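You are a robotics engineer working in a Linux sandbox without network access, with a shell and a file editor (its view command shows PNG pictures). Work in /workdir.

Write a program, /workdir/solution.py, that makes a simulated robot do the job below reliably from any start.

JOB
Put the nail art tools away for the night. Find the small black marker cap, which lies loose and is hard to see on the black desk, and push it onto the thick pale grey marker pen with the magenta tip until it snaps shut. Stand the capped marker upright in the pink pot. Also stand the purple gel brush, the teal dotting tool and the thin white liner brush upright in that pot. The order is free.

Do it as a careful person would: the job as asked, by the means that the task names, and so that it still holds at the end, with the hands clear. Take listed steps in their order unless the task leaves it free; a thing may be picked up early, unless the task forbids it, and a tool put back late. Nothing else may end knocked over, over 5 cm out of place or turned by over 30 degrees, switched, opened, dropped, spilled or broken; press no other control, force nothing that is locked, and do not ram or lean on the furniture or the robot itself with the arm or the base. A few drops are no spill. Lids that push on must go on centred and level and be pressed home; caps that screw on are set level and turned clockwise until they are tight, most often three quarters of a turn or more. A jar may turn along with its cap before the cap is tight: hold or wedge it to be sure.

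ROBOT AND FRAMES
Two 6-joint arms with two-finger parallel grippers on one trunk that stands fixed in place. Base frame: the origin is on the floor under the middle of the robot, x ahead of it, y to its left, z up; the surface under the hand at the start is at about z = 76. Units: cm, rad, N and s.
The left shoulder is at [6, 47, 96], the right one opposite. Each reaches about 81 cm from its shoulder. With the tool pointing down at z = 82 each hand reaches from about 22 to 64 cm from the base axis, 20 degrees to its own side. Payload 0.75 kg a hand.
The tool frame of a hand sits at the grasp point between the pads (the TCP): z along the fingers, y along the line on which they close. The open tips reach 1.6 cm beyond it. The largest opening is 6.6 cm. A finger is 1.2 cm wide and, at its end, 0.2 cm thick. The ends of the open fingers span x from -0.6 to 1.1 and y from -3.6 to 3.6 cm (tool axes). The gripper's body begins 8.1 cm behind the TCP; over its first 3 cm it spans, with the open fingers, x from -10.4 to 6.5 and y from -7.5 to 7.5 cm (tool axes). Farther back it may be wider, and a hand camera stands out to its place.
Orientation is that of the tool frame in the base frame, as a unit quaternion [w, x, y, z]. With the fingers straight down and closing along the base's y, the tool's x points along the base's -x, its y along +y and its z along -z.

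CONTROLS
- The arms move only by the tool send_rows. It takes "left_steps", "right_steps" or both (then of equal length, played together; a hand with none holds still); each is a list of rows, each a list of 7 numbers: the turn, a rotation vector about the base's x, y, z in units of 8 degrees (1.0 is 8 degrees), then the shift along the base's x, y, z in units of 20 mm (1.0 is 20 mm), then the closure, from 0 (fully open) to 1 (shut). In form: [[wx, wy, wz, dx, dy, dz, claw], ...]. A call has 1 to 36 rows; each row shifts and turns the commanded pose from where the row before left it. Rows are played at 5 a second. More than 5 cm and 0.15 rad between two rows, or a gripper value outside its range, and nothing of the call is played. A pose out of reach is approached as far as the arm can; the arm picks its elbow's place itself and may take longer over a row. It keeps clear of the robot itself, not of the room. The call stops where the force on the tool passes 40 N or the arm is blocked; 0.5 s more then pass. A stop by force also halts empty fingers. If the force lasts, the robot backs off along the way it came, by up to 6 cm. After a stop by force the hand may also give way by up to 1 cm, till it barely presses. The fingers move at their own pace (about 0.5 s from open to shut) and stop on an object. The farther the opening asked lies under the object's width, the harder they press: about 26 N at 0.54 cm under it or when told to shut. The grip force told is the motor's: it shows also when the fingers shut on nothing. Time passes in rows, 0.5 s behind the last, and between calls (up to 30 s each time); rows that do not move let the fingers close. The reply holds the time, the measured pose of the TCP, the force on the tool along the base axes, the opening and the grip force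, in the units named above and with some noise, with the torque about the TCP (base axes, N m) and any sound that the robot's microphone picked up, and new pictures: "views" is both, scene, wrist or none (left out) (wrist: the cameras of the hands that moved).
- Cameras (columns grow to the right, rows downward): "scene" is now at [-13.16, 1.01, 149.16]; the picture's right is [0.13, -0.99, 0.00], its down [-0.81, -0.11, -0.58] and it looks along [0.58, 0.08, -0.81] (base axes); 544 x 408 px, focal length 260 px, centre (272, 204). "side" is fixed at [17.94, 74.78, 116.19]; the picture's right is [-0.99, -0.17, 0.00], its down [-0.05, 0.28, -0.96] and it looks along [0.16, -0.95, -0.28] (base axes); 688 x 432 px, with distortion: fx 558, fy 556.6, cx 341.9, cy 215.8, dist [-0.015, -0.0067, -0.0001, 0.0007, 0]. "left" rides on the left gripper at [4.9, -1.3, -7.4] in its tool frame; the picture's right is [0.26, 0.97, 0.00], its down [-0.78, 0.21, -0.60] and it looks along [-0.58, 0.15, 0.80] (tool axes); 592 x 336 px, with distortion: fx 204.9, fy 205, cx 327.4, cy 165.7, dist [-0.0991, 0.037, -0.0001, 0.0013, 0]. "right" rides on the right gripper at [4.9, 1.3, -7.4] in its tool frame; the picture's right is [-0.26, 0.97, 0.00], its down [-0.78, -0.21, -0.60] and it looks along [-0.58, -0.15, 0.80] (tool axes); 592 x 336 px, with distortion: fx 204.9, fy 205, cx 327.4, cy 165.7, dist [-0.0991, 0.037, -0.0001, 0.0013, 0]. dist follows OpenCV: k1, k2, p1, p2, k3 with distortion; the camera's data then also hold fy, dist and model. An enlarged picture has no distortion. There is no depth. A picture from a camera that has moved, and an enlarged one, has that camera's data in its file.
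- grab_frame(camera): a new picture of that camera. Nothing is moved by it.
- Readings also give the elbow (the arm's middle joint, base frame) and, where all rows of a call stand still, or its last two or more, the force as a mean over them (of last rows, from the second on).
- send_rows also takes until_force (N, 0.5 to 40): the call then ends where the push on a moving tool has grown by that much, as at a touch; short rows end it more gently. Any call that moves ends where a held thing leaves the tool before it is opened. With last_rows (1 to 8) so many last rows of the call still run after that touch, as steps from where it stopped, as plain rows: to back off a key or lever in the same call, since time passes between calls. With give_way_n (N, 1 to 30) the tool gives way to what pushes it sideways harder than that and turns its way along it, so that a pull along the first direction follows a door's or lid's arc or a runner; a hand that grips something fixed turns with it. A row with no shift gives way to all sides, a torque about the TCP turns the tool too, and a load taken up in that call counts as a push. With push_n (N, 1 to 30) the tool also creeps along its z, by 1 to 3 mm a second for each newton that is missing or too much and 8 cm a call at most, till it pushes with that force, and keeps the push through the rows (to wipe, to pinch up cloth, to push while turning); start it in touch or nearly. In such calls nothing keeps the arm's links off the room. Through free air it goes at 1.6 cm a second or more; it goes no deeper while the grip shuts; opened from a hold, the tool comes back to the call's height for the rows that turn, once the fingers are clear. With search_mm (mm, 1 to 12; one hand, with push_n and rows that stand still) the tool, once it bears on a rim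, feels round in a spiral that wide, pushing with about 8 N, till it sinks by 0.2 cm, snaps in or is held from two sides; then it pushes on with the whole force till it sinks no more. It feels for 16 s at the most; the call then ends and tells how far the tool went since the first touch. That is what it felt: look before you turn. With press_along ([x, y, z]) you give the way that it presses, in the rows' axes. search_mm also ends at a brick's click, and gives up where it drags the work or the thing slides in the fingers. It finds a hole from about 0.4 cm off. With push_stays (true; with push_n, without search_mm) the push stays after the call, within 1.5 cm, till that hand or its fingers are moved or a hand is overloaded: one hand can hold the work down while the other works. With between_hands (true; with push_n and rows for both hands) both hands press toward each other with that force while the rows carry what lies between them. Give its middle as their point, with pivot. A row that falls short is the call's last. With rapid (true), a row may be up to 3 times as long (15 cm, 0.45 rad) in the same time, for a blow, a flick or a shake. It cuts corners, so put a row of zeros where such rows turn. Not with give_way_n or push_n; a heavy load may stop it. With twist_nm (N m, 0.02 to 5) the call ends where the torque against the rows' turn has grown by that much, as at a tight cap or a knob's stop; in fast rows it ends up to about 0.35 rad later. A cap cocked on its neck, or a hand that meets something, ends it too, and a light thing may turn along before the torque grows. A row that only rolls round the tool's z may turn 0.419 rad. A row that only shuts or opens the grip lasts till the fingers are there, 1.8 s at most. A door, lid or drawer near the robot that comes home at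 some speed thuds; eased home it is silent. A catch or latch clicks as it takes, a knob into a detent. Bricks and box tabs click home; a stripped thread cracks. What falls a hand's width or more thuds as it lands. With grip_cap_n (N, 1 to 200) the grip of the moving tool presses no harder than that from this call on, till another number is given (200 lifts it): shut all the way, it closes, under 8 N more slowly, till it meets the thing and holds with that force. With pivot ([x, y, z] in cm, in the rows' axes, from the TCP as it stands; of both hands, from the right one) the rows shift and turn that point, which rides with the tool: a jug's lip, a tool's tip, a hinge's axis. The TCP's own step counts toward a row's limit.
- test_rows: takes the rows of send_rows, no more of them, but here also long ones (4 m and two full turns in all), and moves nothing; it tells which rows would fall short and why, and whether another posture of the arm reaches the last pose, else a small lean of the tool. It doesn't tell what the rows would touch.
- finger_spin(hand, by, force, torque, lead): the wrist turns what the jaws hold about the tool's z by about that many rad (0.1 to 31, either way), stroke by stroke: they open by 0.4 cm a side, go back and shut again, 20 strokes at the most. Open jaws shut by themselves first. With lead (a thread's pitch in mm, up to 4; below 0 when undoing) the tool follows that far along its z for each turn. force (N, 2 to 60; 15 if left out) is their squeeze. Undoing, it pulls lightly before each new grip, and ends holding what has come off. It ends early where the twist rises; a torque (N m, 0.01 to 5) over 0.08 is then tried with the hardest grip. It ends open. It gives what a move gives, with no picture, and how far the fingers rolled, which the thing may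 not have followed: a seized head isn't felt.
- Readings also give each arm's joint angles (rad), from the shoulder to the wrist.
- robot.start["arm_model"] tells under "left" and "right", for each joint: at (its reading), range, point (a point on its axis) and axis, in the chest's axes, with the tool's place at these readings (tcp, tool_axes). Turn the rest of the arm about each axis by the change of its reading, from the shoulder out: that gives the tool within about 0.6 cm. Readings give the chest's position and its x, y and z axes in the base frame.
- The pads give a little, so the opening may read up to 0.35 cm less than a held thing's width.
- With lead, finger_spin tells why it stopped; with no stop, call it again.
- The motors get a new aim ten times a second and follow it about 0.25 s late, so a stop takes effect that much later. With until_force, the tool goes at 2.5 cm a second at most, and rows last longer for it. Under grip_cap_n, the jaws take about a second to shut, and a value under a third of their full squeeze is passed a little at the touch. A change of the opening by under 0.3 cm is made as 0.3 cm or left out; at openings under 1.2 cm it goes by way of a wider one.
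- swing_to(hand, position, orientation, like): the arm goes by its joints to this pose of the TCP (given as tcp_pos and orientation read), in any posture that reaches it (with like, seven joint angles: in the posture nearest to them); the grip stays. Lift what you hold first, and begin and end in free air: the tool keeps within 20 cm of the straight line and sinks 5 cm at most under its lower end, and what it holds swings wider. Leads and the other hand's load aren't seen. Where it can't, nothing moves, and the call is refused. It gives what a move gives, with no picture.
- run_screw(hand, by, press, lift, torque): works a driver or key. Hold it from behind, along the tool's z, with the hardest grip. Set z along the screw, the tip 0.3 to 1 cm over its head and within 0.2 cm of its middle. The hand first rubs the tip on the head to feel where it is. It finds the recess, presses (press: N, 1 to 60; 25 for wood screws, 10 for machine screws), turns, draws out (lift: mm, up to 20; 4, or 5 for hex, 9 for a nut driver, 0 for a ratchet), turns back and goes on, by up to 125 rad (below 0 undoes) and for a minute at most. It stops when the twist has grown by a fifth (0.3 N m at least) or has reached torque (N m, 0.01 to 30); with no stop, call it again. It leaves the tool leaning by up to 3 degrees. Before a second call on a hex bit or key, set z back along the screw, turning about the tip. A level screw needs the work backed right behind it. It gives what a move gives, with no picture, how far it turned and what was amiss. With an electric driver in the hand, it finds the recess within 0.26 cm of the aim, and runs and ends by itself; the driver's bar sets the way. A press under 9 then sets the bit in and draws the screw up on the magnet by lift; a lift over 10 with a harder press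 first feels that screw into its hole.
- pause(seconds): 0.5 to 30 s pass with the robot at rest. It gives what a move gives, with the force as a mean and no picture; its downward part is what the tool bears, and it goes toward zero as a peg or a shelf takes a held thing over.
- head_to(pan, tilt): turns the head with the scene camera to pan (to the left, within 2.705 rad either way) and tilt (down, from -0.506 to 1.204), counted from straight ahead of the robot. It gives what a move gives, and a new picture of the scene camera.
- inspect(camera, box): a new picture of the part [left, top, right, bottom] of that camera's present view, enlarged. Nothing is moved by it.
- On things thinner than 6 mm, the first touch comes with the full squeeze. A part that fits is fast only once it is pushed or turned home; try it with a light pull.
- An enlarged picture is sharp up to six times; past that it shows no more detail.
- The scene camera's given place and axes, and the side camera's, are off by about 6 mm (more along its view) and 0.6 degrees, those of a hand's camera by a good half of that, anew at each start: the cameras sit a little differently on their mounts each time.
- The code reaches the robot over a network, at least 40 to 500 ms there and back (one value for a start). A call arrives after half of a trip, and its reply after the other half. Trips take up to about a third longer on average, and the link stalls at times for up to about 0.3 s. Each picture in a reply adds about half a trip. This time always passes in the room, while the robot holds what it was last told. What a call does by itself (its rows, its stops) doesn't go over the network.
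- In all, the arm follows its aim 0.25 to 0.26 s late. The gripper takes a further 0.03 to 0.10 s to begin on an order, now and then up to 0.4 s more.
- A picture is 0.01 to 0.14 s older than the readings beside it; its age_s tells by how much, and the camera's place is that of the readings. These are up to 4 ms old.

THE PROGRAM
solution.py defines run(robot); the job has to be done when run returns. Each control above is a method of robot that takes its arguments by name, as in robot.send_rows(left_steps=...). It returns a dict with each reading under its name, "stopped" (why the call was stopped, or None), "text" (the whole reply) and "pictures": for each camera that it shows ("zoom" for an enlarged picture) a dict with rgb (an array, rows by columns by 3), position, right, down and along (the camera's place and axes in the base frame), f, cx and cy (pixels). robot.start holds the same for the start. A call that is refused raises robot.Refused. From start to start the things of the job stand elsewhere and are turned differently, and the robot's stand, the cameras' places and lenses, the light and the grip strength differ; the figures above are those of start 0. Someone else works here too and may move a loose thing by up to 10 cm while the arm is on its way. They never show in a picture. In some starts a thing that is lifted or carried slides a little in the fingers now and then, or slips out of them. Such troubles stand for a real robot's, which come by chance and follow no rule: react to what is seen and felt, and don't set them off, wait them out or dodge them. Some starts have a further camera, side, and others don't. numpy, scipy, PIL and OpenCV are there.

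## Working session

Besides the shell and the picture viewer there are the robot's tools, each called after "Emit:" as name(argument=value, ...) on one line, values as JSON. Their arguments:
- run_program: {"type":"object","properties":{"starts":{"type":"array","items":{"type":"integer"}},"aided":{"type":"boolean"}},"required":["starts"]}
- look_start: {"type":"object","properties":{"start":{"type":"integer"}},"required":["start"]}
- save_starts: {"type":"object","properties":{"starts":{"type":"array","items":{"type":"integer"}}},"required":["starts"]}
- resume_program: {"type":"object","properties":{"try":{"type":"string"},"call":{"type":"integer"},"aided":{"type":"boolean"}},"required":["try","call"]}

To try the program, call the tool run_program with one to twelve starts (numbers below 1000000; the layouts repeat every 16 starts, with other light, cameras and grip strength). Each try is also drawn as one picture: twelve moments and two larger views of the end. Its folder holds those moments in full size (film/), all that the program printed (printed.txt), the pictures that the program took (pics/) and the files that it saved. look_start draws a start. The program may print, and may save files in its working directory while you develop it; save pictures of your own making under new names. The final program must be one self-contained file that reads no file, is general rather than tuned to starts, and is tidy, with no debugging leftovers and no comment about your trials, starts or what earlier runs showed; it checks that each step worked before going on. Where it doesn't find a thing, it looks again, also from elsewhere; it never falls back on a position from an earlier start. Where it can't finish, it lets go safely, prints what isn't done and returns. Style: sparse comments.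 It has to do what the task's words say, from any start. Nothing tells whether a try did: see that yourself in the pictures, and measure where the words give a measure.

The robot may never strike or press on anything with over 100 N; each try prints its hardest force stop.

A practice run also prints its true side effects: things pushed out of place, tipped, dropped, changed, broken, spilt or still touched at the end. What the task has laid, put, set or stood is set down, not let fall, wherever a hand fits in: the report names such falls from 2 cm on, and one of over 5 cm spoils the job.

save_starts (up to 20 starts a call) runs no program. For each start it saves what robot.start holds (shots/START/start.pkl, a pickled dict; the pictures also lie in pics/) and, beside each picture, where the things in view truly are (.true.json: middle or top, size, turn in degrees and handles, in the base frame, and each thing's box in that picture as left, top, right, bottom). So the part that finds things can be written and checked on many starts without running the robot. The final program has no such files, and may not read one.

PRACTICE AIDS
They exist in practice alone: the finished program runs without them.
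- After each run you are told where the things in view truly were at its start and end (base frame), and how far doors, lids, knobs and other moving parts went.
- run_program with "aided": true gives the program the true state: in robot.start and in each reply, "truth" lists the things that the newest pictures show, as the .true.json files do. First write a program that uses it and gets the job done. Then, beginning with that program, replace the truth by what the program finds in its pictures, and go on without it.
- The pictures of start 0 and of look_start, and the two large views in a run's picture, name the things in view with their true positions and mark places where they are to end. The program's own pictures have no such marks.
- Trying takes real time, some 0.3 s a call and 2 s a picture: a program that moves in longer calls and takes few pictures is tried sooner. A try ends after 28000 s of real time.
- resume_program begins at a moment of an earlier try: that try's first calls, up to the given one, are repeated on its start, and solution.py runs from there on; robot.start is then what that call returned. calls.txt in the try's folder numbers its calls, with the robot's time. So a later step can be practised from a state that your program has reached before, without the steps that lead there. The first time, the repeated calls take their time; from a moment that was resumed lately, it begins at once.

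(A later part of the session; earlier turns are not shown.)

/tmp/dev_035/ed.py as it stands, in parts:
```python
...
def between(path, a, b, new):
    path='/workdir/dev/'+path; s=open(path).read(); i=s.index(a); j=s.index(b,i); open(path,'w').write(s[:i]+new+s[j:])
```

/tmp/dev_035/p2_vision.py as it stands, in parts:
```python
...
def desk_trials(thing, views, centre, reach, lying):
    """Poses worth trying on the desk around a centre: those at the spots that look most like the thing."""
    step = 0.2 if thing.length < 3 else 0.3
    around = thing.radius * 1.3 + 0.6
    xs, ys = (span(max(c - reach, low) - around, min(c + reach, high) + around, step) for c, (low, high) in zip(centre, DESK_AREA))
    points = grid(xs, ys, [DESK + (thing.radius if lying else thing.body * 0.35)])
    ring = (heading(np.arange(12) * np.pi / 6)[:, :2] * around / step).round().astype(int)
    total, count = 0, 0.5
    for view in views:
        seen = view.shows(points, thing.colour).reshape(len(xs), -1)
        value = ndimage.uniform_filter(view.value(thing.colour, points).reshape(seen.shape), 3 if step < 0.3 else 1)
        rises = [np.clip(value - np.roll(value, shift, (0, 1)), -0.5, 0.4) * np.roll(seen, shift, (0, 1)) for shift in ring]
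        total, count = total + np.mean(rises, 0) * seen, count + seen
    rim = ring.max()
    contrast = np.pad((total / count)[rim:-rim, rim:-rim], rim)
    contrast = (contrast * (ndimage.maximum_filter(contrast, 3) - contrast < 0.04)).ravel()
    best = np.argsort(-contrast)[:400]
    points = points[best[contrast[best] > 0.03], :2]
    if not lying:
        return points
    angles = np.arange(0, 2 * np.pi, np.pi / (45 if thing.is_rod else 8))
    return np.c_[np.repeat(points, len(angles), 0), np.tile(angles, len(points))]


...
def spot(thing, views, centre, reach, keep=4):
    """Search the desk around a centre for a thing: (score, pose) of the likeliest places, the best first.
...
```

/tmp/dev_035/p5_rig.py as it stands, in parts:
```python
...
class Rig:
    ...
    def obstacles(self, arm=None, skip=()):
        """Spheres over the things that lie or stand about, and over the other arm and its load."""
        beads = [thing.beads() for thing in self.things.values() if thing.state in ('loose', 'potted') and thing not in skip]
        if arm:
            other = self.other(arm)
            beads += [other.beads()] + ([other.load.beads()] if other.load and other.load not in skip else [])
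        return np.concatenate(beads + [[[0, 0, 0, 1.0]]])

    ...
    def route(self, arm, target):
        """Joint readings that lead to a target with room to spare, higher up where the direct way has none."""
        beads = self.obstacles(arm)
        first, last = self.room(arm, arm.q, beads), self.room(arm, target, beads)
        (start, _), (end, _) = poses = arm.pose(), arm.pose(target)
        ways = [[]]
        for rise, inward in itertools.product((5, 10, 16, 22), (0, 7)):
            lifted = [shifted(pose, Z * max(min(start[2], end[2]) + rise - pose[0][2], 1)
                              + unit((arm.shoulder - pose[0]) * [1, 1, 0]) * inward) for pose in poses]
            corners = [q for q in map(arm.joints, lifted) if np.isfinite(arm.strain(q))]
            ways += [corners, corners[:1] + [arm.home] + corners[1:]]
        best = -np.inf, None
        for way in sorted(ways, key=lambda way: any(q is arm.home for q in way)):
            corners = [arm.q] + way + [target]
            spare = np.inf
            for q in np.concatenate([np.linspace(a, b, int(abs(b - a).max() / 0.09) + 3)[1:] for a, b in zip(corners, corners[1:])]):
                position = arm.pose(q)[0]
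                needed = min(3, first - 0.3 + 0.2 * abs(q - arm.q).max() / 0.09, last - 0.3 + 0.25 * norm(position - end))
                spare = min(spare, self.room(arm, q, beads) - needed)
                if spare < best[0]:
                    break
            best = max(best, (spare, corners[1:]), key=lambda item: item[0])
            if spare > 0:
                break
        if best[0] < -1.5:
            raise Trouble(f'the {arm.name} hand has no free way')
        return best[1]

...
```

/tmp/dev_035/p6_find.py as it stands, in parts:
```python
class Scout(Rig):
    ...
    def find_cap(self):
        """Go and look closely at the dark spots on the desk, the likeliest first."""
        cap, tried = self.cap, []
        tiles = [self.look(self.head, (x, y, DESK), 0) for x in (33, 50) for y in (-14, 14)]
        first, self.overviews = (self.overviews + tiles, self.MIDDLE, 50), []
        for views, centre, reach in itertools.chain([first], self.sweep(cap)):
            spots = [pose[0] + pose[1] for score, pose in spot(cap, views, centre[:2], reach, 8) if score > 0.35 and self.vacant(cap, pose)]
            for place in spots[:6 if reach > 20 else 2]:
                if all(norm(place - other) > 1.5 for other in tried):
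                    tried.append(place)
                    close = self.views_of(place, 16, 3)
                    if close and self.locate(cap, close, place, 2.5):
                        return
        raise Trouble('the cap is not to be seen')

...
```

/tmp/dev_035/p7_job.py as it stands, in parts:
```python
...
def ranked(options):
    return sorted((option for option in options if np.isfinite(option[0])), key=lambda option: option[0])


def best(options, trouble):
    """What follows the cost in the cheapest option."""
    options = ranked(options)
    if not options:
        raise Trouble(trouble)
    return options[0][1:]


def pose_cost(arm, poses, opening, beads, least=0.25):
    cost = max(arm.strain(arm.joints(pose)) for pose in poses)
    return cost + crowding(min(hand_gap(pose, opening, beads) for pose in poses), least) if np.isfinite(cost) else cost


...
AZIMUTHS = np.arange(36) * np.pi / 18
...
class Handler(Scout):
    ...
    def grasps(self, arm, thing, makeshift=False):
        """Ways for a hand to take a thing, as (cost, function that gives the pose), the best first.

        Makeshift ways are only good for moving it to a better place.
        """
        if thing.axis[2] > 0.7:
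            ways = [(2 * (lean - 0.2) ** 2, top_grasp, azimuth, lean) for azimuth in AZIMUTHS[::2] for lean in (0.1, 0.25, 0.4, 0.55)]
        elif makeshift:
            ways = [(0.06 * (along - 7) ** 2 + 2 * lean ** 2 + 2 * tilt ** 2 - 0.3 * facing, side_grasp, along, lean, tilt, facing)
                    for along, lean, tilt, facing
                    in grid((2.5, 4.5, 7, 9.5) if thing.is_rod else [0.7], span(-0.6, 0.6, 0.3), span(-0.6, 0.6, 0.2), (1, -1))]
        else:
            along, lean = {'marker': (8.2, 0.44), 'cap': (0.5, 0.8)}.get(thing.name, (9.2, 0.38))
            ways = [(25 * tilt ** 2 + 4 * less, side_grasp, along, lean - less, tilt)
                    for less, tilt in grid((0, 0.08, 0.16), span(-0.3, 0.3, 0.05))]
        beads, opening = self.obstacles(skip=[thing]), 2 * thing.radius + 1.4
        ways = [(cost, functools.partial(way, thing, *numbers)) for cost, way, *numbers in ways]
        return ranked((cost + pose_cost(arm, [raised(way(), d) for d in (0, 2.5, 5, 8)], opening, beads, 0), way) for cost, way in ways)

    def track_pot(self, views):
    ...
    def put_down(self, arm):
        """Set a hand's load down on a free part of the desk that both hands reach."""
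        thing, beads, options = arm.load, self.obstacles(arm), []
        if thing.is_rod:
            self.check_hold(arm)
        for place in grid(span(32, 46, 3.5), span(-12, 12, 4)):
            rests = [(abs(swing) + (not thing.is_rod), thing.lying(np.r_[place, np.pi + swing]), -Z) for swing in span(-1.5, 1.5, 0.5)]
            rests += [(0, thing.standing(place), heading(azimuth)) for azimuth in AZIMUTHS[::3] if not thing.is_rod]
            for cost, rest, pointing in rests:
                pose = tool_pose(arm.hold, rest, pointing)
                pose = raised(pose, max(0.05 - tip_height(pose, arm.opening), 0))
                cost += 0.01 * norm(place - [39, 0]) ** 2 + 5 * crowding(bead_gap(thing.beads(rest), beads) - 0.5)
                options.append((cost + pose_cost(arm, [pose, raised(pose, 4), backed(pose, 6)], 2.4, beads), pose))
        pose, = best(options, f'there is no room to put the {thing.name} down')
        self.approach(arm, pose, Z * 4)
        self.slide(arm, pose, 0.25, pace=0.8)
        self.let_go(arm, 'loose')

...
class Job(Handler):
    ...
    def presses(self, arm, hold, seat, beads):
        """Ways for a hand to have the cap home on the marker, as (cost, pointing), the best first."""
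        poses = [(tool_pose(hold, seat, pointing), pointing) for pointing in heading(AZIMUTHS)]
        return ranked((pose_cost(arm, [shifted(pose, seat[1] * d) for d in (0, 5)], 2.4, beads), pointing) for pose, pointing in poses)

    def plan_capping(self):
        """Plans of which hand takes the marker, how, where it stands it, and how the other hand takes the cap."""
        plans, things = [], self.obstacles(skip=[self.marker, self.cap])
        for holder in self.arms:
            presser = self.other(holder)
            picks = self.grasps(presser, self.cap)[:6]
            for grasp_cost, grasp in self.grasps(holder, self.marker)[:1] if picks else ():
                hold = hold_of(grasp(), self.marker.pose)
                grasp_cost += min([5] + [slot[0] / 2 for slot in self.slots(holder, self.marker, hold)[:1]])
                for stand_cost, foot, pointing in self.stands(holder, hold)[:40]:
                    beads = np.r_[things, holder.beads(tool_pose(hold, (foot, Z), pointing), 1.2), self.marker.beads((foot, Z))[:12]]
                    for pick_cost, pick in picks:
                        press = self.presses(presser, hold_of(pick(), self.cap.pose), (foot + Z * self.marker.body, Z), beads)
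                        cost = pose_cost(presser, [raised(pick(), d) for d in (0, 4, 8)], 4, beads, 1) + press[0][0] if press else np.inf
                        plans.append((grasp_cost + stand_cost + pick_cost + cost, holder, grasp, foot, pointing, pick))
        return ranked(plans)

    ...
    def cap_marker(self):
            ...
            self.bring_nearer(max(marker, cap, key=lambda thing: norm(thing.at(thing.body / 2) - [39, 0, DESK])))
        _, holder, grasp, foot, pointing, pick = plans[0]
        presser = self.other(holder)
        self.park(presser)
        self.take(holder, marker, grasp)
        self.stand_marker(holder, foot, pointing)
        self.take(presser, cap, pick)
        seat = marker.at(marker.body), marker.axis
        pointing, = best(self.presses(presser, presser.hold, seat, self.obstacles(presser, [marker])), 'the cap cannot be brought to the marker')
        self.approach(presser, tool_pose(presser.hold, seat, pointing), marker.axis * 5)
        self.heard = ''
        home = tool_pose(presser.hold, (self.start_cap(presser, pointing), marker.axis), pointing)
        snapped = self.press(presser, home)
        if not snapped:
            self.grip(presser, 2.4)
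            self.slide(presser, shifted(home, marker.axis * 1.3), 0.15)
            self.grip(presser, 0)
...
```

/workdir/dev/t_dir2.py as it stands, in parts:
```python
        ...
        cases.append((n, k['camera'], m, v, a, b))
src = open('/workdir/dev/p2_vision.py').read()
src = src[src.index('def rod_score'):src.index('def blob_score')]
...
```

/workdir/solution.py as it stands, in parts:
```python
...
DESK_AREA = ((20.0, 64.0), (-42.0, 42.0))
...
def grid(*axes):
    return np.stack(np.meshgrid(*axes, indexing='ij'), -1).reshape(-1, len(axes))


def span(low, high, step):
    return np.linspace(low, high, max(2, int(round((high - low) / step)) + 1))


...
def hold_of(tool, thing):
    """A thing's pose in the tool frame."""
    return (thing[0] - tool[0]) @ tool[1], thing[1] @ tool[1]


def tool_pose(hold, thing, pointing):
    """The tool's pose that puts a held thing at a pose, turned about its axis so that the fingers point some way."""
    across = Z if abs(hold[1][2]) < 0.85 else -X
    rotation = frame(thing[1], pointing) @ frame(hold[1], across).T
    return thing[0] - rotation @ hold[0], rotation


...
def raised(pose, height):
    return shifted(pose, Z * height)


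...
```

```bash
cd /workdir && python3 - <<'EOF'
import sys; sys.path.insert(0,'dev'); from ed import *
sub('p2_vision.py', "high) + around, step) for c, (low, high) in zip(centre, DESK_AREA))", "high) + around, step)\n              for c, (low, high) in zip(centre, DESK_AREA))")
sub('p5_rig.py', """            spare = np.inf
            for q in np.concatenate([np.linspace(a, b, int(abs(b - a).max() / 0.09) + 3)[1:] for a, b in zip(corners, corners[1:])]):
""", """            legs = [np.linspace(a, b, int(abs(b - a).max() / 0.09) + 3)[1:] for a, b in zip(corners, corners[1:])]
            spare = np.inf
            for q in np.concatenate(legs):
""")
sub('p6_find.py', "spot(cap, views, centre[:2], reach, 8) if score > 0.35 and", "spot(cap, views, centre[:2], reach, 8)\n                     if score > 0.35 and")
sub('p7_job.py', "top_grasp, azimuth, lean) for azimuth in AZIMUTHS[::2]", "top_grasp, azimuth, lean)\n                    for azimuth in AZIMUTHS[::2]")
sub('p7_job.py', "- 0.3 * facing, side_grasp, along, lean, tilt, facing)\n                    for along, lean, tilt, facing\n                    in grid((2.5, 4.5, 7, 9.5) if thing.is_rod else [0.7], span(-0.6, 0.6, 0.3), span(-0.6, 0.6, 0.2), (1, -1))]",
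    "- 0.3 * facing,\n                     side_grasp, along, lean, tilt, facing)\n                    for along, lean, tilt, facing in grid(places, span(-0.6, 0.6, 0.3), span(-0.6, 0.6, 0.2), (1, -1))]")
sub('p7_job.py', "        elif makeshift:\n", "        elif makeshift:\n            places = (2.5, 4.5, 7, 9.5) if thing.is_rod else [0.7]\n")
sub('p7_job.py', "opening, beads, 0), way) for cost, way in ways)", "opening, beads, 0), way)\n                      for cost, way in ways)")
sub('p7_job.py', "np.pi + swing]), -Z) for swing in", "np.pi + swing]), -Z)\n                     for swing in")
sub('p7_job.py', "2.4, beads), pointing) for pose, pointing in poses)", "2.4, beads), pointing)\n                      for pose, pointing in poses)")
between('p7_job.py', "                    beads = np.r_[things, holder.beads", "        return ranked(plans)", '''                    holding = holder.beads(tool_pose(hold, (foot, Z), pointing), 1.2)
                    beads, seat = np.r_[things, holding, self.marker.beads((foot, Z))[:12]], (foot + Z * self.marker.body, Z)
                    for pick_cost, pick in picks:
                        for press_cost, _ in self.presses(presser, hold_of(pick(), self.cap.pose), seat, beads)[:1]:
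                            cost = pose_cost(presser, [raised(pick(), d) for d in (0, 4, 8)], 4, beads, 1) + press_cost
                            plans.append((grasp_cost + stand_cost + pick_cost + cost, holder, grasp, foot, pointing, pick))
''')
sub('p7_job.py', "        pointing, = best(self.presses(presser, presser.hold, seat, self.obstacles(presser, [marker])), 'the cap cannot be brought to the marker')",
    "        presses = self.presses(presser, presser.hold, seat, self.obstacles(presser, [marker]))\n        pointing, = best(presses, 'the cap cannot be brought to the marker')")
EOF
./build.sh; awk 'length > 130' solution.py; diff /tmp/dev_035/p7_job.py dev/p7_job.py | head -70; cp solution.py /tmp/final_036.py; md5sum solution.py
```

```text
1804 solution.py
79c79,80
<             ways = [(2 * (lean - 0.2) ** 2, top_grasp, azimuth, lean) for azimuth in AZIMUTHS[::2] for lean in (0.1, 0.25, 0.4, 0.55)]
---
>             ways = [(2 * (lean - 0.2) ** 2, top_grasp, azimuth, lean)
>                     for azimuth in AZIMUTHS[::2] for lean in (0.1, 0.25, 0.4, 0.55)]
81,83c82,85
<             ways = [(0.06 * (along - 7) ** 2 + 2 * lean ** 2 + 2 * tilt ** 2 - 0.3 * facing, side_grasp, along, lean, tilt, facing)
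<                     for along, lean, tilt, facing
<                     in grid((2.5, 4.5, 7, 9.5) if thing.is_rod else [0.7], span(-0.6, 0.6, 0.3), span(-0.6, 0.6, 0.2), (1, -1))]
---
>             places = (2.5, 4.5, 7, 9.5) if thing.is_rod else [0.7]
>             ways = [(0.06 * (along - 7) ** 2 + 2 * lean ** 2 + 2 * tilt ** 2 - 0.3 * facing,
>                      side_grasp, along, lean, tilt, facing)
>                     for along, lean, tilt, facing in grid(places, span(-0.6, 0.6, 0.3), span(-0.6, 0.6, 0.2), (1, -1))]
90c92,93
<         return ranked((cost + pose_cost(arm, [raised(way(), d) for d in (0, 2.5, 5, 8)], opening, beads, 0), way) for cost, way in ways)
---
>         return ranked((cost + pose_cost(arm, [raised(way(), d) for d in (0, 2.5, 5, 8)], opening, beads, 0), way)
>                       for cost, way in ways)
181c184,185
<             rests = [(abs(swing) + (not thing.is_rod), thing.lying(np.r_[place, np.pi + swing]), -Z) for swing in span(-1.5, 1.5, 0.5)]
---
>             rests = [(abs(swing) + (not thing.is_rod), thing.lying(np.r_[place, np.pi + swing]), -Z)
>                      for swing in span(-1.5, 1.5, 0.5)]
251c255,256
<         return ranked((pose_cost(arm, [shifted(pose, seat[1] * d) for d in (0, 5)], 2.4, beads), pointing) for pose, pointing in poses)
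---
>         return ranked((pose_cost(arm, [shifted(pose, seat[1] * d) for d in (0, 5)], 2.4, beads), pointing)
>                       for pose, pointing in poses)
263c268,269
<                     beads = np.r_[things, holder.beads(tool_pose(hold, (foot, Z), pointing), 1.2), self.marker.beads((foot, Z))[:12]]
---
>                     holding = holder.beads(tool_pose(hold, (foot, Z), pointing), 1.2)
>                     beads, seat = np.r_[things, holding, self.marker.beads((foot, Z))[:12]], (foot + Z * self.marker.body, Z)
265,267c271,273
<                         press = self.presses(presser, hold_of(pick(), self.cap.pose), (foot + Z * self.marker.body, Z), beads)
<                         cost = pose_cost(presser, [raised(pick(), d) for d in (0, 4, 8)], 4, beads, 1) + press[0][0] if press else np.inf
<                         plans.append((grasp_cost + stand_cost + pick_cost + cost, holder, grasp, foot, pointing, pick))
---
>                         for press_cost, _ in self.presses(presser, hold_of(pick(), self.cap.pose), seat, beads)[:1]:
>                             cost = pose_cost(presser, [raised(pick(), d) for d in (0, 4, 8)], 4, beads, 1) + press_cost
>                             plans.append((grasp_cost + stand_cost + pick_cost + cost, holder, grasp, foot, pointing, pick))
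362c368,369
<         pointing, = best(self.presses(presser, presser.hold, seat, self.obstacles(presser, [marker])), 'the cap cannot be brought to the marker')
---
>         presses = self.presses(presser, presser.hold, seat, self.obstacles(presser, [marker]))
>         pointing, = best(presses, 'the cap cannot be brought to the marker')
002551fe972551b49fc5f3404cad0fc9  solution.py
```

Emit:
run_program(starts=[2000,2001,2002,2003,2004,2005,2006,2007,2008,2009,2010,2011], aided=false)

```text
start 2000: the program ran to its end; ended at 472 s after 282 calls; force stops 0; side effects: none; picture: runs/036_start2000/film.png
truly, at the start (base frame, cm): marker pen middle [39.1, 5.0, 76.6], turned -90.0 degrees; brush pot middle [52.6, 2.2, 79.8], turned -162.0 degrees; gel brush middle [30.9, 13.0, 76.4], turned -90.0 degrees; dotting tool middle [30.7, -9.0, 76.4], turned -90.0 degrees; liner brush middle [45.7, 17.0, 76.4], turned -90.0 degrees; marker cap middle [45.0, -8.0, 77.1], turned -90.0 degrees
truly, at the end (base frame, cm): marker pen middle [54.6, 2.0, 82.3], turned 109.0 degrees; brush pot middle [52.6, 2.2, 79.8], turned -162.0 degrees; gel brush middle [54.1, 4.2, 83.3], turned 1.0 degrees; dotting tool middle [52.2, -0.2, 83.5], turned -18.0 degrees; liner brush middle [50.3, 3.2, 83.5], turned -78.0 degrees; gel polish bottle middle [54.5, -47.7, 78.0], turned -46.0 degrees; swatch stick middle [57.0, -47.9, 76.2], turned -64.0 degrees; gel polish box lid middle [61.4, -25.8, 77.9], turned to -0.0 degrees (shut 0.0, open 150.0); gel polish box middle [61.6, -25.7, 76.9], turned -72.0 degrees; brush cap middle [56.6, -53.6, 76.8], turned 16.0 degrees; marker cap middle [55.8, 2.1, 87.5], turned 91.0 degrees
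truly, parts that move: gel polish box lid turns from 0 (shut) to 150 (open) degrees: -0 at the start, -0 to -0 on the way, -0 at the end; nail tip case lid turns from 0 (shut) to 115 (open) degrees: -0 at the start, -0 to -0 on the way, -0 at the end
The marker is capped and all four tools stand in the pot.

start 2001: the program ran to its end; ended at 481 s after 268 calls; force stops 0; side effects: none; picture: runs/036_start2001/film.png
truly, at the start (base frame, cm): marker pen middle [39.1, 0.0, 76.6], turned -90.0 degrees; brush pot middle [51.9, 0.6, 79.8], turned -139.0 degrees; gel brush middle [30.9, 8.0, 76.4], turned -90.0 degrees; dotting tool middle [30.7, -14.0, 76.4], turned -90.0 degrees; liner brush middle [45.7, 12.0, 76.4], turned -90.0 degrees; marker cap middle [45.0, -13.0, 77.1], turned -90.0 degrees
truly, at the end (base frame, cm): marker pen middle [53.9, 0.6, 82.3], turned 93.0 degrees; brush pot middle [51.9, 0.6, 79.8], turned -139.0 degrees; gel brush middle [52.4, -1.8, 83.4], turned -8.0 degrees; dotting tool middle [52.5, 3.1, 83.5], turned 31.0 degrees; liner brush middle [49.4, 0.6, 83.5], turned -61.0 degrees; gel polish box lid middle [61.4, -30.8, 77.9], turned to -0.0 degrees (shut 0.0, open 150.0); gel polish bottle middle [54.5, -52.7, 78.0], turned -46.0 degrees; gel polish box middle [61.6, -30.7, 76.9], turned -72.0 degrees; swatch stick middle [57.0, -52.9, 76.2], turned -64.0 degrees; marker cap middle [55.1, 0.6, 87.5], turned 82.0 degrees; mixing cup middle [67.9, -28.9, 76.8], turned -90.0 degrees; brush cap middle [56.6, -58.6, 76.8], turned 16.0 degrees
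truly, parts that move: gel polish box lid turns from 0 (shut) to 150 (open) degrees: -0 at the start, -0 to -0 on the way, -0 at the end; nail tip case lid turns from 0 (shut) to 115 (open) degrees: -0 at the start, -0 to -0 on the way, -0 at the end
The marker is capped and all four tools stand in the pot.

start 2002: the program ran to its end; ended at 435 s after 253 calls; force stops 0; side effects: none; picture: runs/036_start2002/film.png
truly, at the start (base frame, cm): marker pen middle [39.1, 5.0, 76.6], turned -90.0 degrees; brush pot middle [53.2, -6.5, 79.8], turned 163.0 degrees; gel brush middle [30.9, 13.0, 76.4], turned -90.0 degrees; dotting tool middle [30.7, -9.0, 76.4], turned -90.0 degrees; liner brush middle [45.7, 17.0, 76.4], turned -90.0 degrees; marker cap middle [45.0, -8.0, 77.1], turned -90.0 degrees; gel polish box lid middle [61.4, -25.8, 77.9], turned to -0.0 degrees (shut 0.0, open 150.0); gel polish box middle [61.6, -25.7, 76.9], turned -72.0 degrees; mixing cup middle [67.9, -23.8, 76.8], turned -90.0 degrees
truly, at the end (base frame, cm): marker pen middle [55.1, -5.8, 82.3], turned 87.0 degrees; brush pot middle [53.2, -6.5, 79.8], turned 163.0 degrees; gel brush middle [53.4, -9.0, 83.3], turned -19.0 degrees; dotting tool middle [53.1, -4.0, 83.4], turned 30.0 degrees; liner brush middle [50.8, -7.3, 83.5], turned -30.0 degrees; gel polish bottle middle [54.5, -47.7, 78.0], turned -46.0 degrees; gel polish box lid middle [61.4, -25.8, 77.9], turned to -0.0 degrees (shut 0.0, open 150.0); swatch stick middle [57.0, -47.9, 76.2], turned -64.0 degrees; marker cap middle [56.3, -5.4, 87.5], turned 70.0 degrees; gel polish box middle [61.6, -25.7, 76.9], turned -72.0 degrees; brush cap middle [56.6, -53.6, 76.8], turned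 16.0 degrees
truly, parts that move: gel polish box lid turns from 0 (shut) to 150 (open) degrees: -0 at the start, -0 to -0 on the way, -0 at the end; nail tip case lid turns from 0 (shut) to 115 (open) degrees: -0 at the start, -0 to -0 on the way, -0 at the end; ten second key slides from 0 (shut) to 2 (open) mm: -0 at the start, -0 to -0 on the way, -0 at the end; thirty second key slides from 0 (shut) to 2 (open) mm: -0 at the start, -0 to -0 on the way, -0 at the end; sixty second key slides from 0 (shut) to 2 (open) mm: -0 at the start, -0 to -0 on the way, -0 at the end
The marker is capped and all four tools stand in the pot.

start 2003: the program ran to its end; ended at 541 s after 325 calls; force stops 0; side effects: none; picture: runs/036_start2003/film.png
truly, at the start (base frame, cm): marker pen middle [39.1, -5.0, 76.6], turned -90.0 degrees; brush pot middle [54.2, 0.9, 79.8], turned 56.0 degrees; gel brush middle [30.9, 3.0, 76.4], turned -90.0 degrees; dotting tool middle [30.7, -19.0, 76.4], turned -90.0 degrees; liner brush middle [45.7, 7.0, 76.4], turned -90.0 degrees; marker cap middle [45.0, -18.0, 77.1], turned -90.0 degrees
truly, at the end (base frame, cm): marker pen middle [56.2, 0.3, 82.3], turned 74.0 degrees; brush pot middle [54.2, 0.9, 79.8], turned 56.0 degrees; gel brush middle [55.6, 3.0, 83.3], turned -12.0 degrees; dotting tool middle [54.6, -1.6, 83.5], turned -95.0 degrees; liner brush middle [51.7, 0.9, 83.6], turned -62.0 degrees; gel polish box lid middle [61.4, -35.8, 77.9], turned to -0.0 degrees (shut 0.0, open 150.0); gel polish box middle [61.6, -35.7, 76.9], turned -72.0 degrees; gel polish bottle middle [54.5, -57.7, 78.0], turned -46.0 degrees; swatch stick middle [57.0, -57.9, 76.2], turned -64.0 degrees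; mixing cup middle [67.9, -33.8, 76.8], turned -90.0 degrees; marker cap middle [57.4, 0.0, 87.5], turned 69.0 degrees
truly, parts that move: gel polish box lid turns from 0 (shut) to 150 (open) degrees: -0 at the start, -0 to -0 on the way, -0 at the end; nail tip case lid turns from 0 (shut) to 115 (open) degrees: -0 at the start, -0 to -0 on the way, -0 at the end
The marker is capped and all four tools stand in the pot.

start 2004: the program ran to its end; ended at 422 s after 260 calls; force stops 0; side effects: none; picture: runs/036_start2004/film.png
truly, at the start (base frame, cm): marker pen middle [39.1, 0.0, 76.6], turned -90.0 degrees; brush pot middle [53.6, -2.2, 79.8], turned -3.0 degrees; gel brush middle [30.9, 8.0, 76.4], turned -90.0 degrees; dotting tool middle [30.7, -14.0, 76.4], turned -90.0 degrees; liner brush middle [45.7, 12.0, 76.4], turned -90.0 degrees; marker cap middle [45.0, -13.0, 77.1], turned -90.0 degrees; gel polish box lid middle [61.4, -30.8, 77.9], turned to -0.0 degrees (shut 0.0, open 150.0); gel polish box middle [61.6, -30.7, 76.9], turned -72.0 degrees; mixing cup middle [67.9, -28.9, 76.8], turned -90.0 degrees; nail buffer middle [70.8, -30.2, 77.9], turned -87.0 degrees; jar lid middle [72.0, -10.0, 78.1], turned -90.0 degrees; nail buffer middle [70.4, -30.1, 76.6], turned -86.0 degrees; nail tip case lid middle [71.9, -3.0, 77.9], turned to -0.0 degrees (shut 0.0, open 115.0)
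truly, at the end (base frame, cm): marker pen middle [55.7, -2.3, 82.3], turned 64.0 degrees; brush pot middle [53.6, -2.2, 79.8], turned -3.0 degrees; gel brush middle [54.6, 0.0, 83.3], turned -3.0 degrees; dotting tool middle [54.3, -4.7, 83.5], turned -1.0 degrees; liner brush middle [51.0, -2.1, 83.5], turned -63.0 degrees; gel polish box lid middle [61.4, -30.8, 77.9], turned to -0.0 degrees (shut 0.0, open 150.0); gel polish bottle middle [54.5, -52.7, 78.0], turned -46.0 degrees; gel polish box middle [61.6, -30.7, 76.9], turned -72.0 degrees; swatch stick middle [57.0, -52.9, 76.2], turned -64.0 degrees; marker cap middle [56.8, -2.3, 87.5], turned 20.0 degrees; brush cap middle [56.6, -58.6, 76.8], turned 16.0 degrees; mixing cup middle [67.9, -28.9, 76.8], turned -90.0 degrees
truly, parts that move: gel polish box lid turns from 0 (shut) to 150 (open) degrees: -0 at the start, -0 to -0 on the way, -0 at the end; nail tip case lid turns from 0 (shut) to 115 (open) degrees: -0 at the start, -0 to -0 on the way, -0 at the end
The marker is capped and all four tools stand in the pot.

start 2005: the program ran to its end; ended at 518 s after 301 calls; force stops 0; side effects: none; picture: runs/036_start2005/film.png
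truly, at the start (base frame, cm): marker pen middle [39.1, 5.0, 76.6], turned -90.0 degrees; brush pot middle [51.6, 3.0, 79.8], turned 72.0 degrees; gel brush middle [30.9, 13.0, 76.4], turned -90.0 degrees; dotting tool middle [30.7, -9.0, 76.4], turned -90.0 degrees; liner brush middle [45.7, 17.0, 76.4], turned -90.0 degrees; marker cap middle [45.0, -8.0, 77.1], turned -90.0 degrees; gel polish box lid middle [61.4, -25.8, 77.9], turned to -0.0 degrees (shut 0.0, open 150.0); gel polish box middle [61.6, -25.7, 76.9], turned -72.0 degrees; emery board middle [75.0, 16.0, 76.2], turned -90.0 degrees
truly, at the end (base frame, cm): marker pen middle [53.7, 3.0, 82.3], turned 109.0 degrees; brush pot middle [51.6, 3.0, 79.8], turned 72.0 degrees; gel brush middle [52.4, 5.4, 83.3], turned 3.0 degrees; dotting tool middle [50.8, 0.6, 83.4], turned 21.0 degrees; liner brush middle [49.1, 3.3, 83.5], turned -57.0 degrees; gel polish bottle middle [54.5, -47.7, 78.0], turned -46.0 degrees; gel polish box lid middle [61.4, -25.8, 77.9], turned to -0.0 degrees (shut 0.0, open 150.0); swatch stick middle [57.0, -47.9, 76.2], turned -64.0 degrees; gel polish box middle [61.6, -25.7, 76.9], turned -72.0 degrees; marker cap middle [54.8, 3.1, 87.5], turned 49.0 degrees; brush cap middle [56.6, -53.6, 76.8], turned 16.0 degrees
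truly, parts that move: gel polish box lid turns from 0 (shut) to 150 (open) degrees: -0 at the start, -0 to -0 on the way, -0 at the end; nail tip case lid turns from 0 (shut) to 115 (open) degrees: -0 at the start, -0 to -0 on the way, -0 at the end
Setback: the marker is not under the hand.
The liner brush was let go inside the pot, but is hidden there.
The marker is capped and all four tools stand in the pot.

start 2006: the program ran to its end; ended at 410 s after 258 calls; force stops 0; side effects: none; picture: runs/036_start2006/film.png
truly, at the start (base frame, cm): marker pen middle [39.1, -5.0, 76.6], turned -90.0 degrees; brush pot middle [53.9, -1.0, 79.8], turned -20.0 degrees; gel brush middle [30.9, 3.0, 76.4], turned -90.0 degrees; dotting tool middle [30.7, -19.0, 76.4], turned -90.0 degrees; liner brush middle [45.7, 7.0, 76.4], turned -90.0 degrees; marker cap middle [45.0, -18.0, 77.1], turned -90.0 degrees
truly, at the end (base frame, cm): marker pen middle [55.8, -1.7, 82.3], turned 77.0 degrees; brush pot middle [53.9, -1.0, 79.8], turned -20.0 degrees; gel brush middle [55.5, 1.0, 83.3], turned 10.0 degrees; dotting tool middle [54.3, -3.4, 83.5], turned 0.0 degrees; liner brush middle [51.4, -1.1, 83.6], turned -72.0 degrees; gel polish box lid middle [61.4, -35.8, 77.9], turned to -0.0 degrees (shut 0.0, open 150.0); gel polish box middle [61.6, -35.7, 76.9], turned -72.0 degrees; gel polish bottle middle [54.5, -57.7, 78.0], turned -46.0 degrees; marker cap middle [57.0, -2.3, 87.5], turned -38.0 degrees; swatch stick middle [57.0, -57.9, 76.2], turned -64.0 degrees; mixing cup middle [67.9, -33.8, 76.8], turned -90.0 degrees
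truly, parts that move: gel polish box lid turns from 0 (shut) to 150 (open) degrees: -0 at the start, -0 to -0 on the way, -0 at the end; nail tip case lid turns from 0 (shut) to 115 (open) degrees: -0 at the start, -0 to -0 on the way, -0 at the end
The marker is capped and all four tools stand in the pot.

start 2007: the program ran to its end; ended at 475 s after 288 calls; force stops 0; side effects: none; picture: runs/036_start2007/film.png
truly, at the start (base frame, cm): marker pen middle [39.1, 5.0, 76.6], turned -90.0 degrees; brush pot middle [47.6, -1.1, 79.8], turned 18.0 degrees; gel brush middle [30.9, 13.0, 76.4], turned -90.0 degrees; dotting tool middle [30.7, -9.0, 76.4], turned -90.0 degrees; liner brush middle [45.7, 17.0, 76.4], turned -90.0 degrees; marker cap middle [45.0, -8.0, 77.1], turned -90.0 degrees
truly, at the end (base frame, cm): marker pen middle [45.1, -4.1, 82.3], turned 100.0 degrees; brush pot middle [43.0, -3.7, 79.8], turned 25.0 degrees; gel brush middle [41.4, -1.9, 83.2], turned -5.0 degrees; dotting tool middle [44.3, -5.8, 83.5], turned 16.0 degrees; liner brush middle [44.9, -2.1, 83.5], turned -65.0 degrees; marker cap middle [46.0, -4.2, 87.6], turned -38.0 degrees; gel polish bottle middle [54.5, -47.7, 78.0], turned -46.0 degrees; gel polish box lid middle [61.4, -25.8, 77.9], turned to -0.0 degrees (shut 0.0, open 150.0); swatch stick middle [57.0, -47.9, 76.2], turned -64.0 degrees; gel polish box middle [61.6, -25.7, 76.9], turned -72.0 degrees; brush cap middle [56.6, -53.6, 76.8], turned 16.0 degrees
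truly, parts that move: gel polish box lid turns from 0 (shut) to 150 (open) degrees: -0 at the start, -0 to -0 on the way, -0 at the end; nail tip case lid turns from 0 (shut) to 115 (open) degrees: -0 at the start, -0 to -0 on the way, -0 at the end
Setback: the cap has to be moved first.
The marker is capped and all four tools stand in the pot.

start 2008: the program ran to its end; ended at 559 s after 276 calls; force stops 0; side effects: none; picture: runs/036_start2008/film.png
truly, at the start (base frame, cm): marker pen middle [39.1, 10.0, 76.6], turned -90.0 degrees; brush pot middle [53.7, -3.5, 79.8], turned -113.0 degrees; gel brush middle [30.9, 18.0, 76.4], turned -90.0 degrees; dotting tool middle [30.7, -4.0, 76.4], turned -90.0 degrees; liner brush middle [45.7, 22.0, 76.4], turned -90.0 degrees; marker cap middle [45.0, -3.0, 77.1], turned -90.0 degrees; gel polish box lid middle [61.4, -20.8, 77.9], turned to -0.0 degrees (shut 0.0, open 150.0); gel polish box middle [61.6, -20.7, 76.9], turned -72.0 degrees; mixing cup middle [67.9, -18.9, 76.8], turned -90.0 degrees; nail buffer middle [70.8, -20.2, 77.9], turned -87.0 degrees
truly, at the end (base frame, cm): marker pen middle [55.6, -4.2, 82.3], turned 122.0 degrees; brush pot middle [53.7, -3.5, 79.8], turned -113.0 degrees; gel brush middle [54.7, -1.2, 83.3], turned 3.0 degrees; dotting tool middle [54.3, -6.0, 83.5], turned -1.0 degrees; liner brush middle [51.2, -3.4, 83.5], turned -61.0 degrees; gel polish bottle middle [54.5, -42.7, 78.0], turned -46.0 degrees; swatch stick middle [57.0, -42.9, 76.2], turned -64.0 degrees; brush cap middle [56.6, -48.6, 76.8], turned 16.0 degrees; gel polish box lid middle [61.4, -20.8, 77.9], turned to -0.0 degrees (shut 0.0, open 150.0); marker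 cap middle [56.6, -4.6, 87.5], turned 71.0 degrees; gel polish box middle [61.6, -20.7, 76.9], turned -72.0 degrees
truly, parts that move: gel polish box lid turns from 0 (shut) to 150 (open) degrees: -0 at the start, -0 to -0 on the way, -0 at the end; nail tip case lid turns from 0 (shut) to 115 (open) degrees: -0 at the start, -0 to -0 on the way, -0 at the end; ten second key slides from 0 (shut) to 2 (open) mm: -0 at the start, -0 to -0 on the way, -0 at the end; thirty second key slides from 0 (shut) to 2 (open) mm: -0 at the start, -0 to -0 on the way, -0 at the end; sixty second key slides from 0 (shut) to 2 (open) mm: -0 at the start, -0 to -0 on the way, -0 at the end
The marker is capped and all four tools stand in the pot.

start 2009: the program ran to its end; ended at 518 s after 297 calls; force stops 0; side effects: none; picture: runs/036_start2009/film.png
truly, at the start (base frame, cm): marker pen middle [39.1, 5.0, 76.6], turned -90.0 degrees; brush pot middle [54.2, -5.2, 79.8], turned 176.0 degrees; gel brush middle [30.9, 13.0, 76.4], turned -90.0 degrees; dotting tool middle [30.7, -9.0, 76.4], turned -90.0 degrees; liner brush middle [45.7, 17.0, 76.4], turned -90.0 degrees; marker cap middle [45.0, -8.0, 77.1], turned -90.0 degrees; gel polish box lid middle [61.4, -25.8, 77.9], turned to -0.0 degrees (shut 0.0, open 150.0); gel polish box middle [61.6, -25.7, 76.9], turned -72.0 degrees
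truly, at the end (base frame, cm): marker pen middle [56.1, -5.9, 82.3], turned 85.0 degrees; brush pot middle [54.2, -5.2, 79.8], turned 176.0 degrees; gel brush middle [53.6, -2.8, 83.3], turned -2.0 degrees; dotting tool middle [54.9, -7.7, 83.5], turned -1.0 degrees; liner brush middle [52.0, -6.5, 83.5], turned -14.0 degrees; gel polish bottle middle [54.5, -47.7, 78.0], turned -46.0 degrees; gel polish box lid middle [61.4, -25.8, 77.9], turned to -0.0 degrees (shut 0.0, open 150.0); swatch stick middle [57.0, -47.9, 76.2], turned -64.0 degrees; marker cap middle [57.1, -6.3, 87.6], turned 68.0 degrees; gel polish box middle [61.6, -25.7, 76.9], turned -72.0 degrees; brush cap middle [56.6, -53.6, 76.8], turned 16.0 degrees
truly, parts that move: gel polish box lid turns from 0 (shut) to 150 (open) degrees: -0 at the start, -0 to -0 on the way, -0 at the end; nail tip case lid turns from 0 (shut) to 115 (open) degrees: -0 at the start, -0 to -0 on the way, -0 at the end; ten second key slides from 0 (shut) to 2 (open) mm: -0 at the start, -0 to -0 on the way, -0 at the end; thirty second key slides from 0 (shut) to 2 (open) mm: -0 at the start, -0 to -0 on the way, -0 at the end; sixty second key slides from 0 (shut) to 2 (open) mm: -0 at the start, -0 to -0 on the way, -0 at the end
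The liner brush was let go inside the pot, but is hidden there.
The marker is capped and all four tools stand in the pot.

start 2010: the program ran to its end; ended at 498 s after 284 calls; force stops 0; side effects: none; picture: runs/036_start2010/film.png
truly, at the start (base frame, cm): marker pen middle [39.1, -5.0, 76.6], turned -90.0 degrees; brush pot middle [53.8, -3.5, 79.8], turned 52.0 degrees; gel brush middle [30.9, 3.0, 76.4], turned -90.0 degrees; dotting tool middle [30.7, -19.0, 76.4], turned -90.0 degrees; liner brush middle [45.7, 7.0, 76.4], turned -90.0 degrees; marker cap middle [45.0, -18.0, 77.1], turned -90.0 degrees; gel polish box lid middle [61.4, -35.8, 77.9], turned to -0.0 degrees (shut 0.0, open 150.0); gel polish box middle [61.6, -35.7, 76.9], turned -72.0 degrees; mixing cup middle [67.9, -33.9, 76.8], turned -90.0 degrees; jar lid middle [72.0, -15.0, 78.1], turned -90.0 degrees; glitter jar middle [72.0, -15.0, 77.1], turned -90.0 degrees; nail tip case lid middle [71.9, -8.0, 77.9], turned to -0.0 degrees (shut 0.0, open 115.0); nail buffer middle [70.8, -35.2, 77.9], turned -87.0 degrees
truly, at the end (base frame, cm): marker pen middle [55.6, -4.4, 82.3], turned 46.0 degrees; brush pot middle [53.8, -3.5, 79.8], turned 52.0 degrees; gel brush middle [55.1, -1.4, 83.3], turned -11.0 degrees; dotting tool middle [52.7, -5.7, 83.5], turned -2.0 degrees; liner brush middle [51.5, -2.4, 83.5], turned -69.0 degrees; gel polish box lid middle [61.4, -35.8, 77.9], turned to -0.0 degrees (shut 0.0, open 150.0); gel polish box middle [61.6, -35.7, 76.9], turned -72.0 degrees; marker cap middle [56.6, -4.8, 87.6], turned 68.0 degrees; gel polish bottle middle [54.5, -57.7, 78.0], turned -46.0 degrees; mixing cup middle [67.9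, -33.9, 76.8], turned -90.0 degrees; swatch stick middle [57.0, -57.9, 76.2], turned -64.0 degrees
truly, parts that move: gel polish box lid turns from 0 (shut) to 150 (open) degrees: -0 at the start, -0 to -0 on the way, -0 at the end; nail tip case lid turns from 0 (shut) to 115 (open) degrees: -0 at the start, -0 to -0 on the way, -0 at the end
Setback: the marker slipped out.
Setback: the marker is not where it was.
The marker is capped and all four tools stand in the pot.

start 2011: the program ran to its end; ended at 616 s after 299 calls; force stops 0; side effects: none; picture: runs/036_start2011/film.png
truly, at the start (base frame, cm): marker pen middle [39.1, -5.0, 76.6], turned -90.0 degrees; brush pot middle [42.4, -11.9, 79.8], turned 163.0 degrees; gel brush middle [30.9, 3.0, 76.4], turned -90.0 degrees; dotting tool middle [30.7, -19.0, 76.4], turned -90.0 degrees; liner brush middle [45.7, 7.0, 76.4], turned -90.0 degrees; gel polish box lid middle [61.4, -35.8, 77.9], turned to -0.0 degrees (shut 0.0, open 150.0); gel polish box middle [61.6, -35.7, 76.9], turned -72.0 degrees; mixing cup middle [67.9, -33.9, 76.8], turned -90.0 degrees
truly, at the end (base frame, cm): marker pen middle [38.7, -12.6, 82.3], turned 71.0 degrees; brush pot middle [36.7, -11.8, 79.8], turned 160.0 degrees; gel brush middle [39.1, -11.1, 83.4], turned -72.0 degrees; dotting tool middle [35.5, -9.6, 83.4], turned 80.0 degrees; liner brush middle [35.0, -13.7, 83.5], turned 136.0 degrees; marker cap middle [39.8, -12.5, 87.5], turned -68.0 degrees; gel polish box lid middle [61.4, -35.8, 77.9], turned to -0.0 degrees (shut 0.0, open 150.0); gel polish box middle [61.6, -35.7, 76.9], turned -72.0 degrees; gel polish bottle middle [54.5, -57.7, 78.0], turned -46.0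 degrees; swatch stick middle [57.0, -57.9, 76.2], turned -64.0 degrees; mixing cup middle [67.9, -33.9, 76.8], turned -90.0 degrees
truly, parts that move: gel polish box lid turns from 0 (shut) to 150 (open) degrees: -0 at the start, -0 to -0 on the way, -0 at the end; nail tip case lid turns from 0 (shut) to 115 (open) degrees: -0 at the start, -0 to -0 on the way, -0 at the end
The marker is capped and all four tools stand in the pot.
```

View /workdir/runs/036_start2011/film.png

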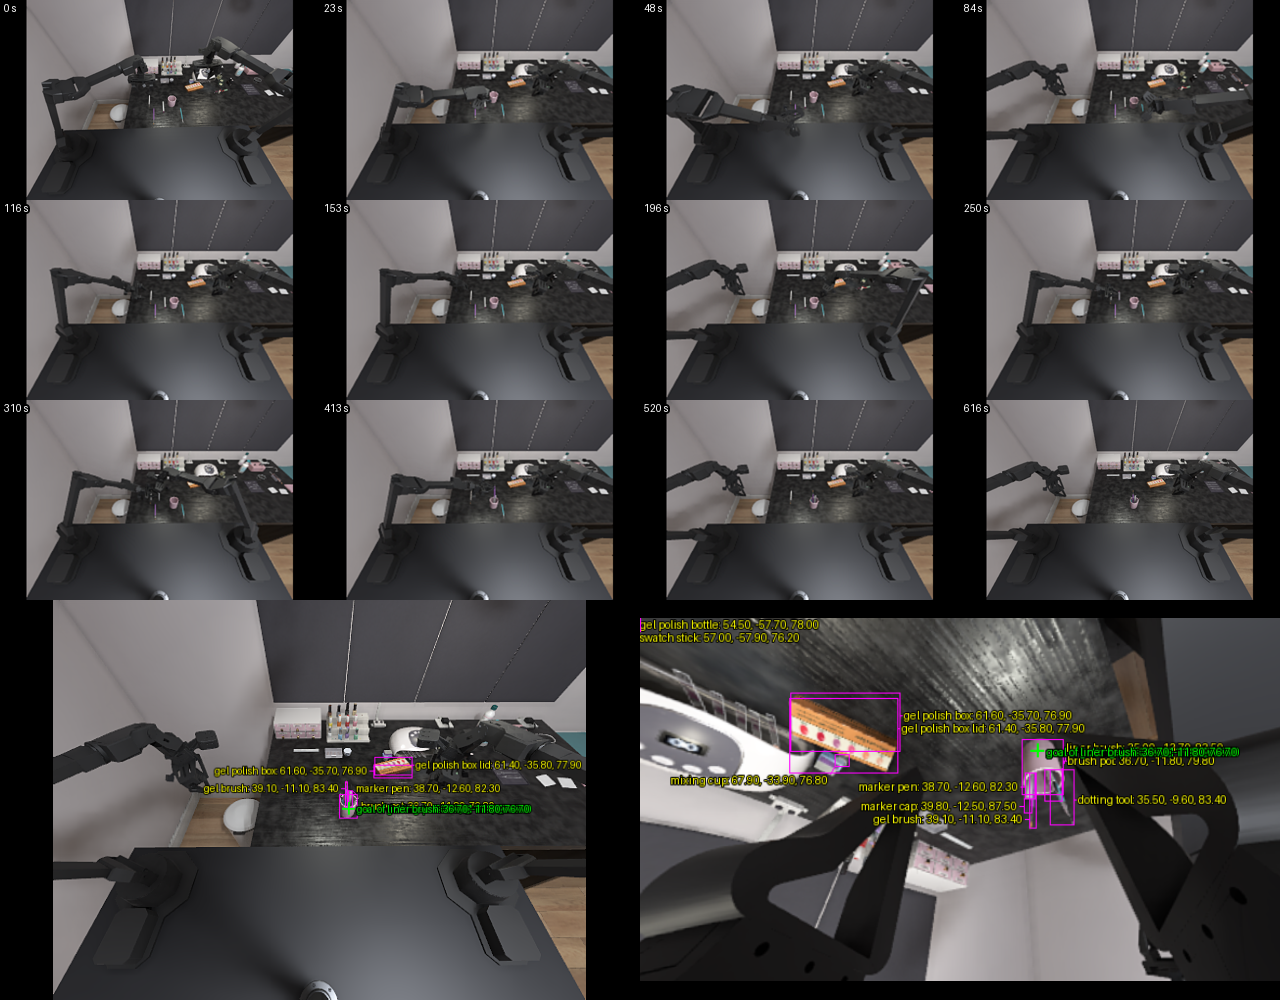

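```bash
cd /workdir && ls runs/036_start2010 runs/036_start2011/film; ls runs/036_start2011/pics | grep -c png; ls runs/036_start2011/pics | sed -n '60,70p'; sed -n '1,3p;50,54p' runs/036_start2010/calls.txt | cut -c1-260; for s in 2003 2005 2007 2010 2011; do echo == $s; grep -iE "stop|left the|heard|thud" runs/036_start$s/calls.txt | cut -c1-250 | head; done; cat runs/036_start2011/pics/$(ls runs/036_start2011/pics | grep json | sed -n 30p) | head -c 700
```

```text
runs/036_start2010:
calls.txt
film
film.png
pics
printed.txt
solution.py

runs/036_start2011/film:
00_0s.png
01_23s.png
02_48s.png
03_84s.png
04_116s.png
05_153s.png
06_196s.png
07_250s.png
08_310s.png
09_413s.png
10_520s.png
11_616s.png
124
072_zoom.png
075_zoom.json
075_zoom.png
079_zoom.json
079_zoom.png
081_zoom.json
081_zoom.png
085_zoom.json
085_zoom.png
089_zoom.json
089_zoom.png
1 3.0 s send_rows
2 5.9 s send_rows
3 7.2 s head_to
50 127.6 s send_rows
51 128.8 s send_rows
52 129.0 s inspect
53 129.3 s inspect
54 131.4 s send_rows
== 2003
== 2005
== 2007
== 2010
== 2011
{"position": [43.84, 17.19, 87.06], "right": [0.2596, 0.8415, -0.4738], "down": [0.6631, 0.2014, 0.721], "along": [0.7021, -0.5013, -0.5057], "f": 890.0, "cx": 402.8, "cy": 394.4, "age_s": 0.02}
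```

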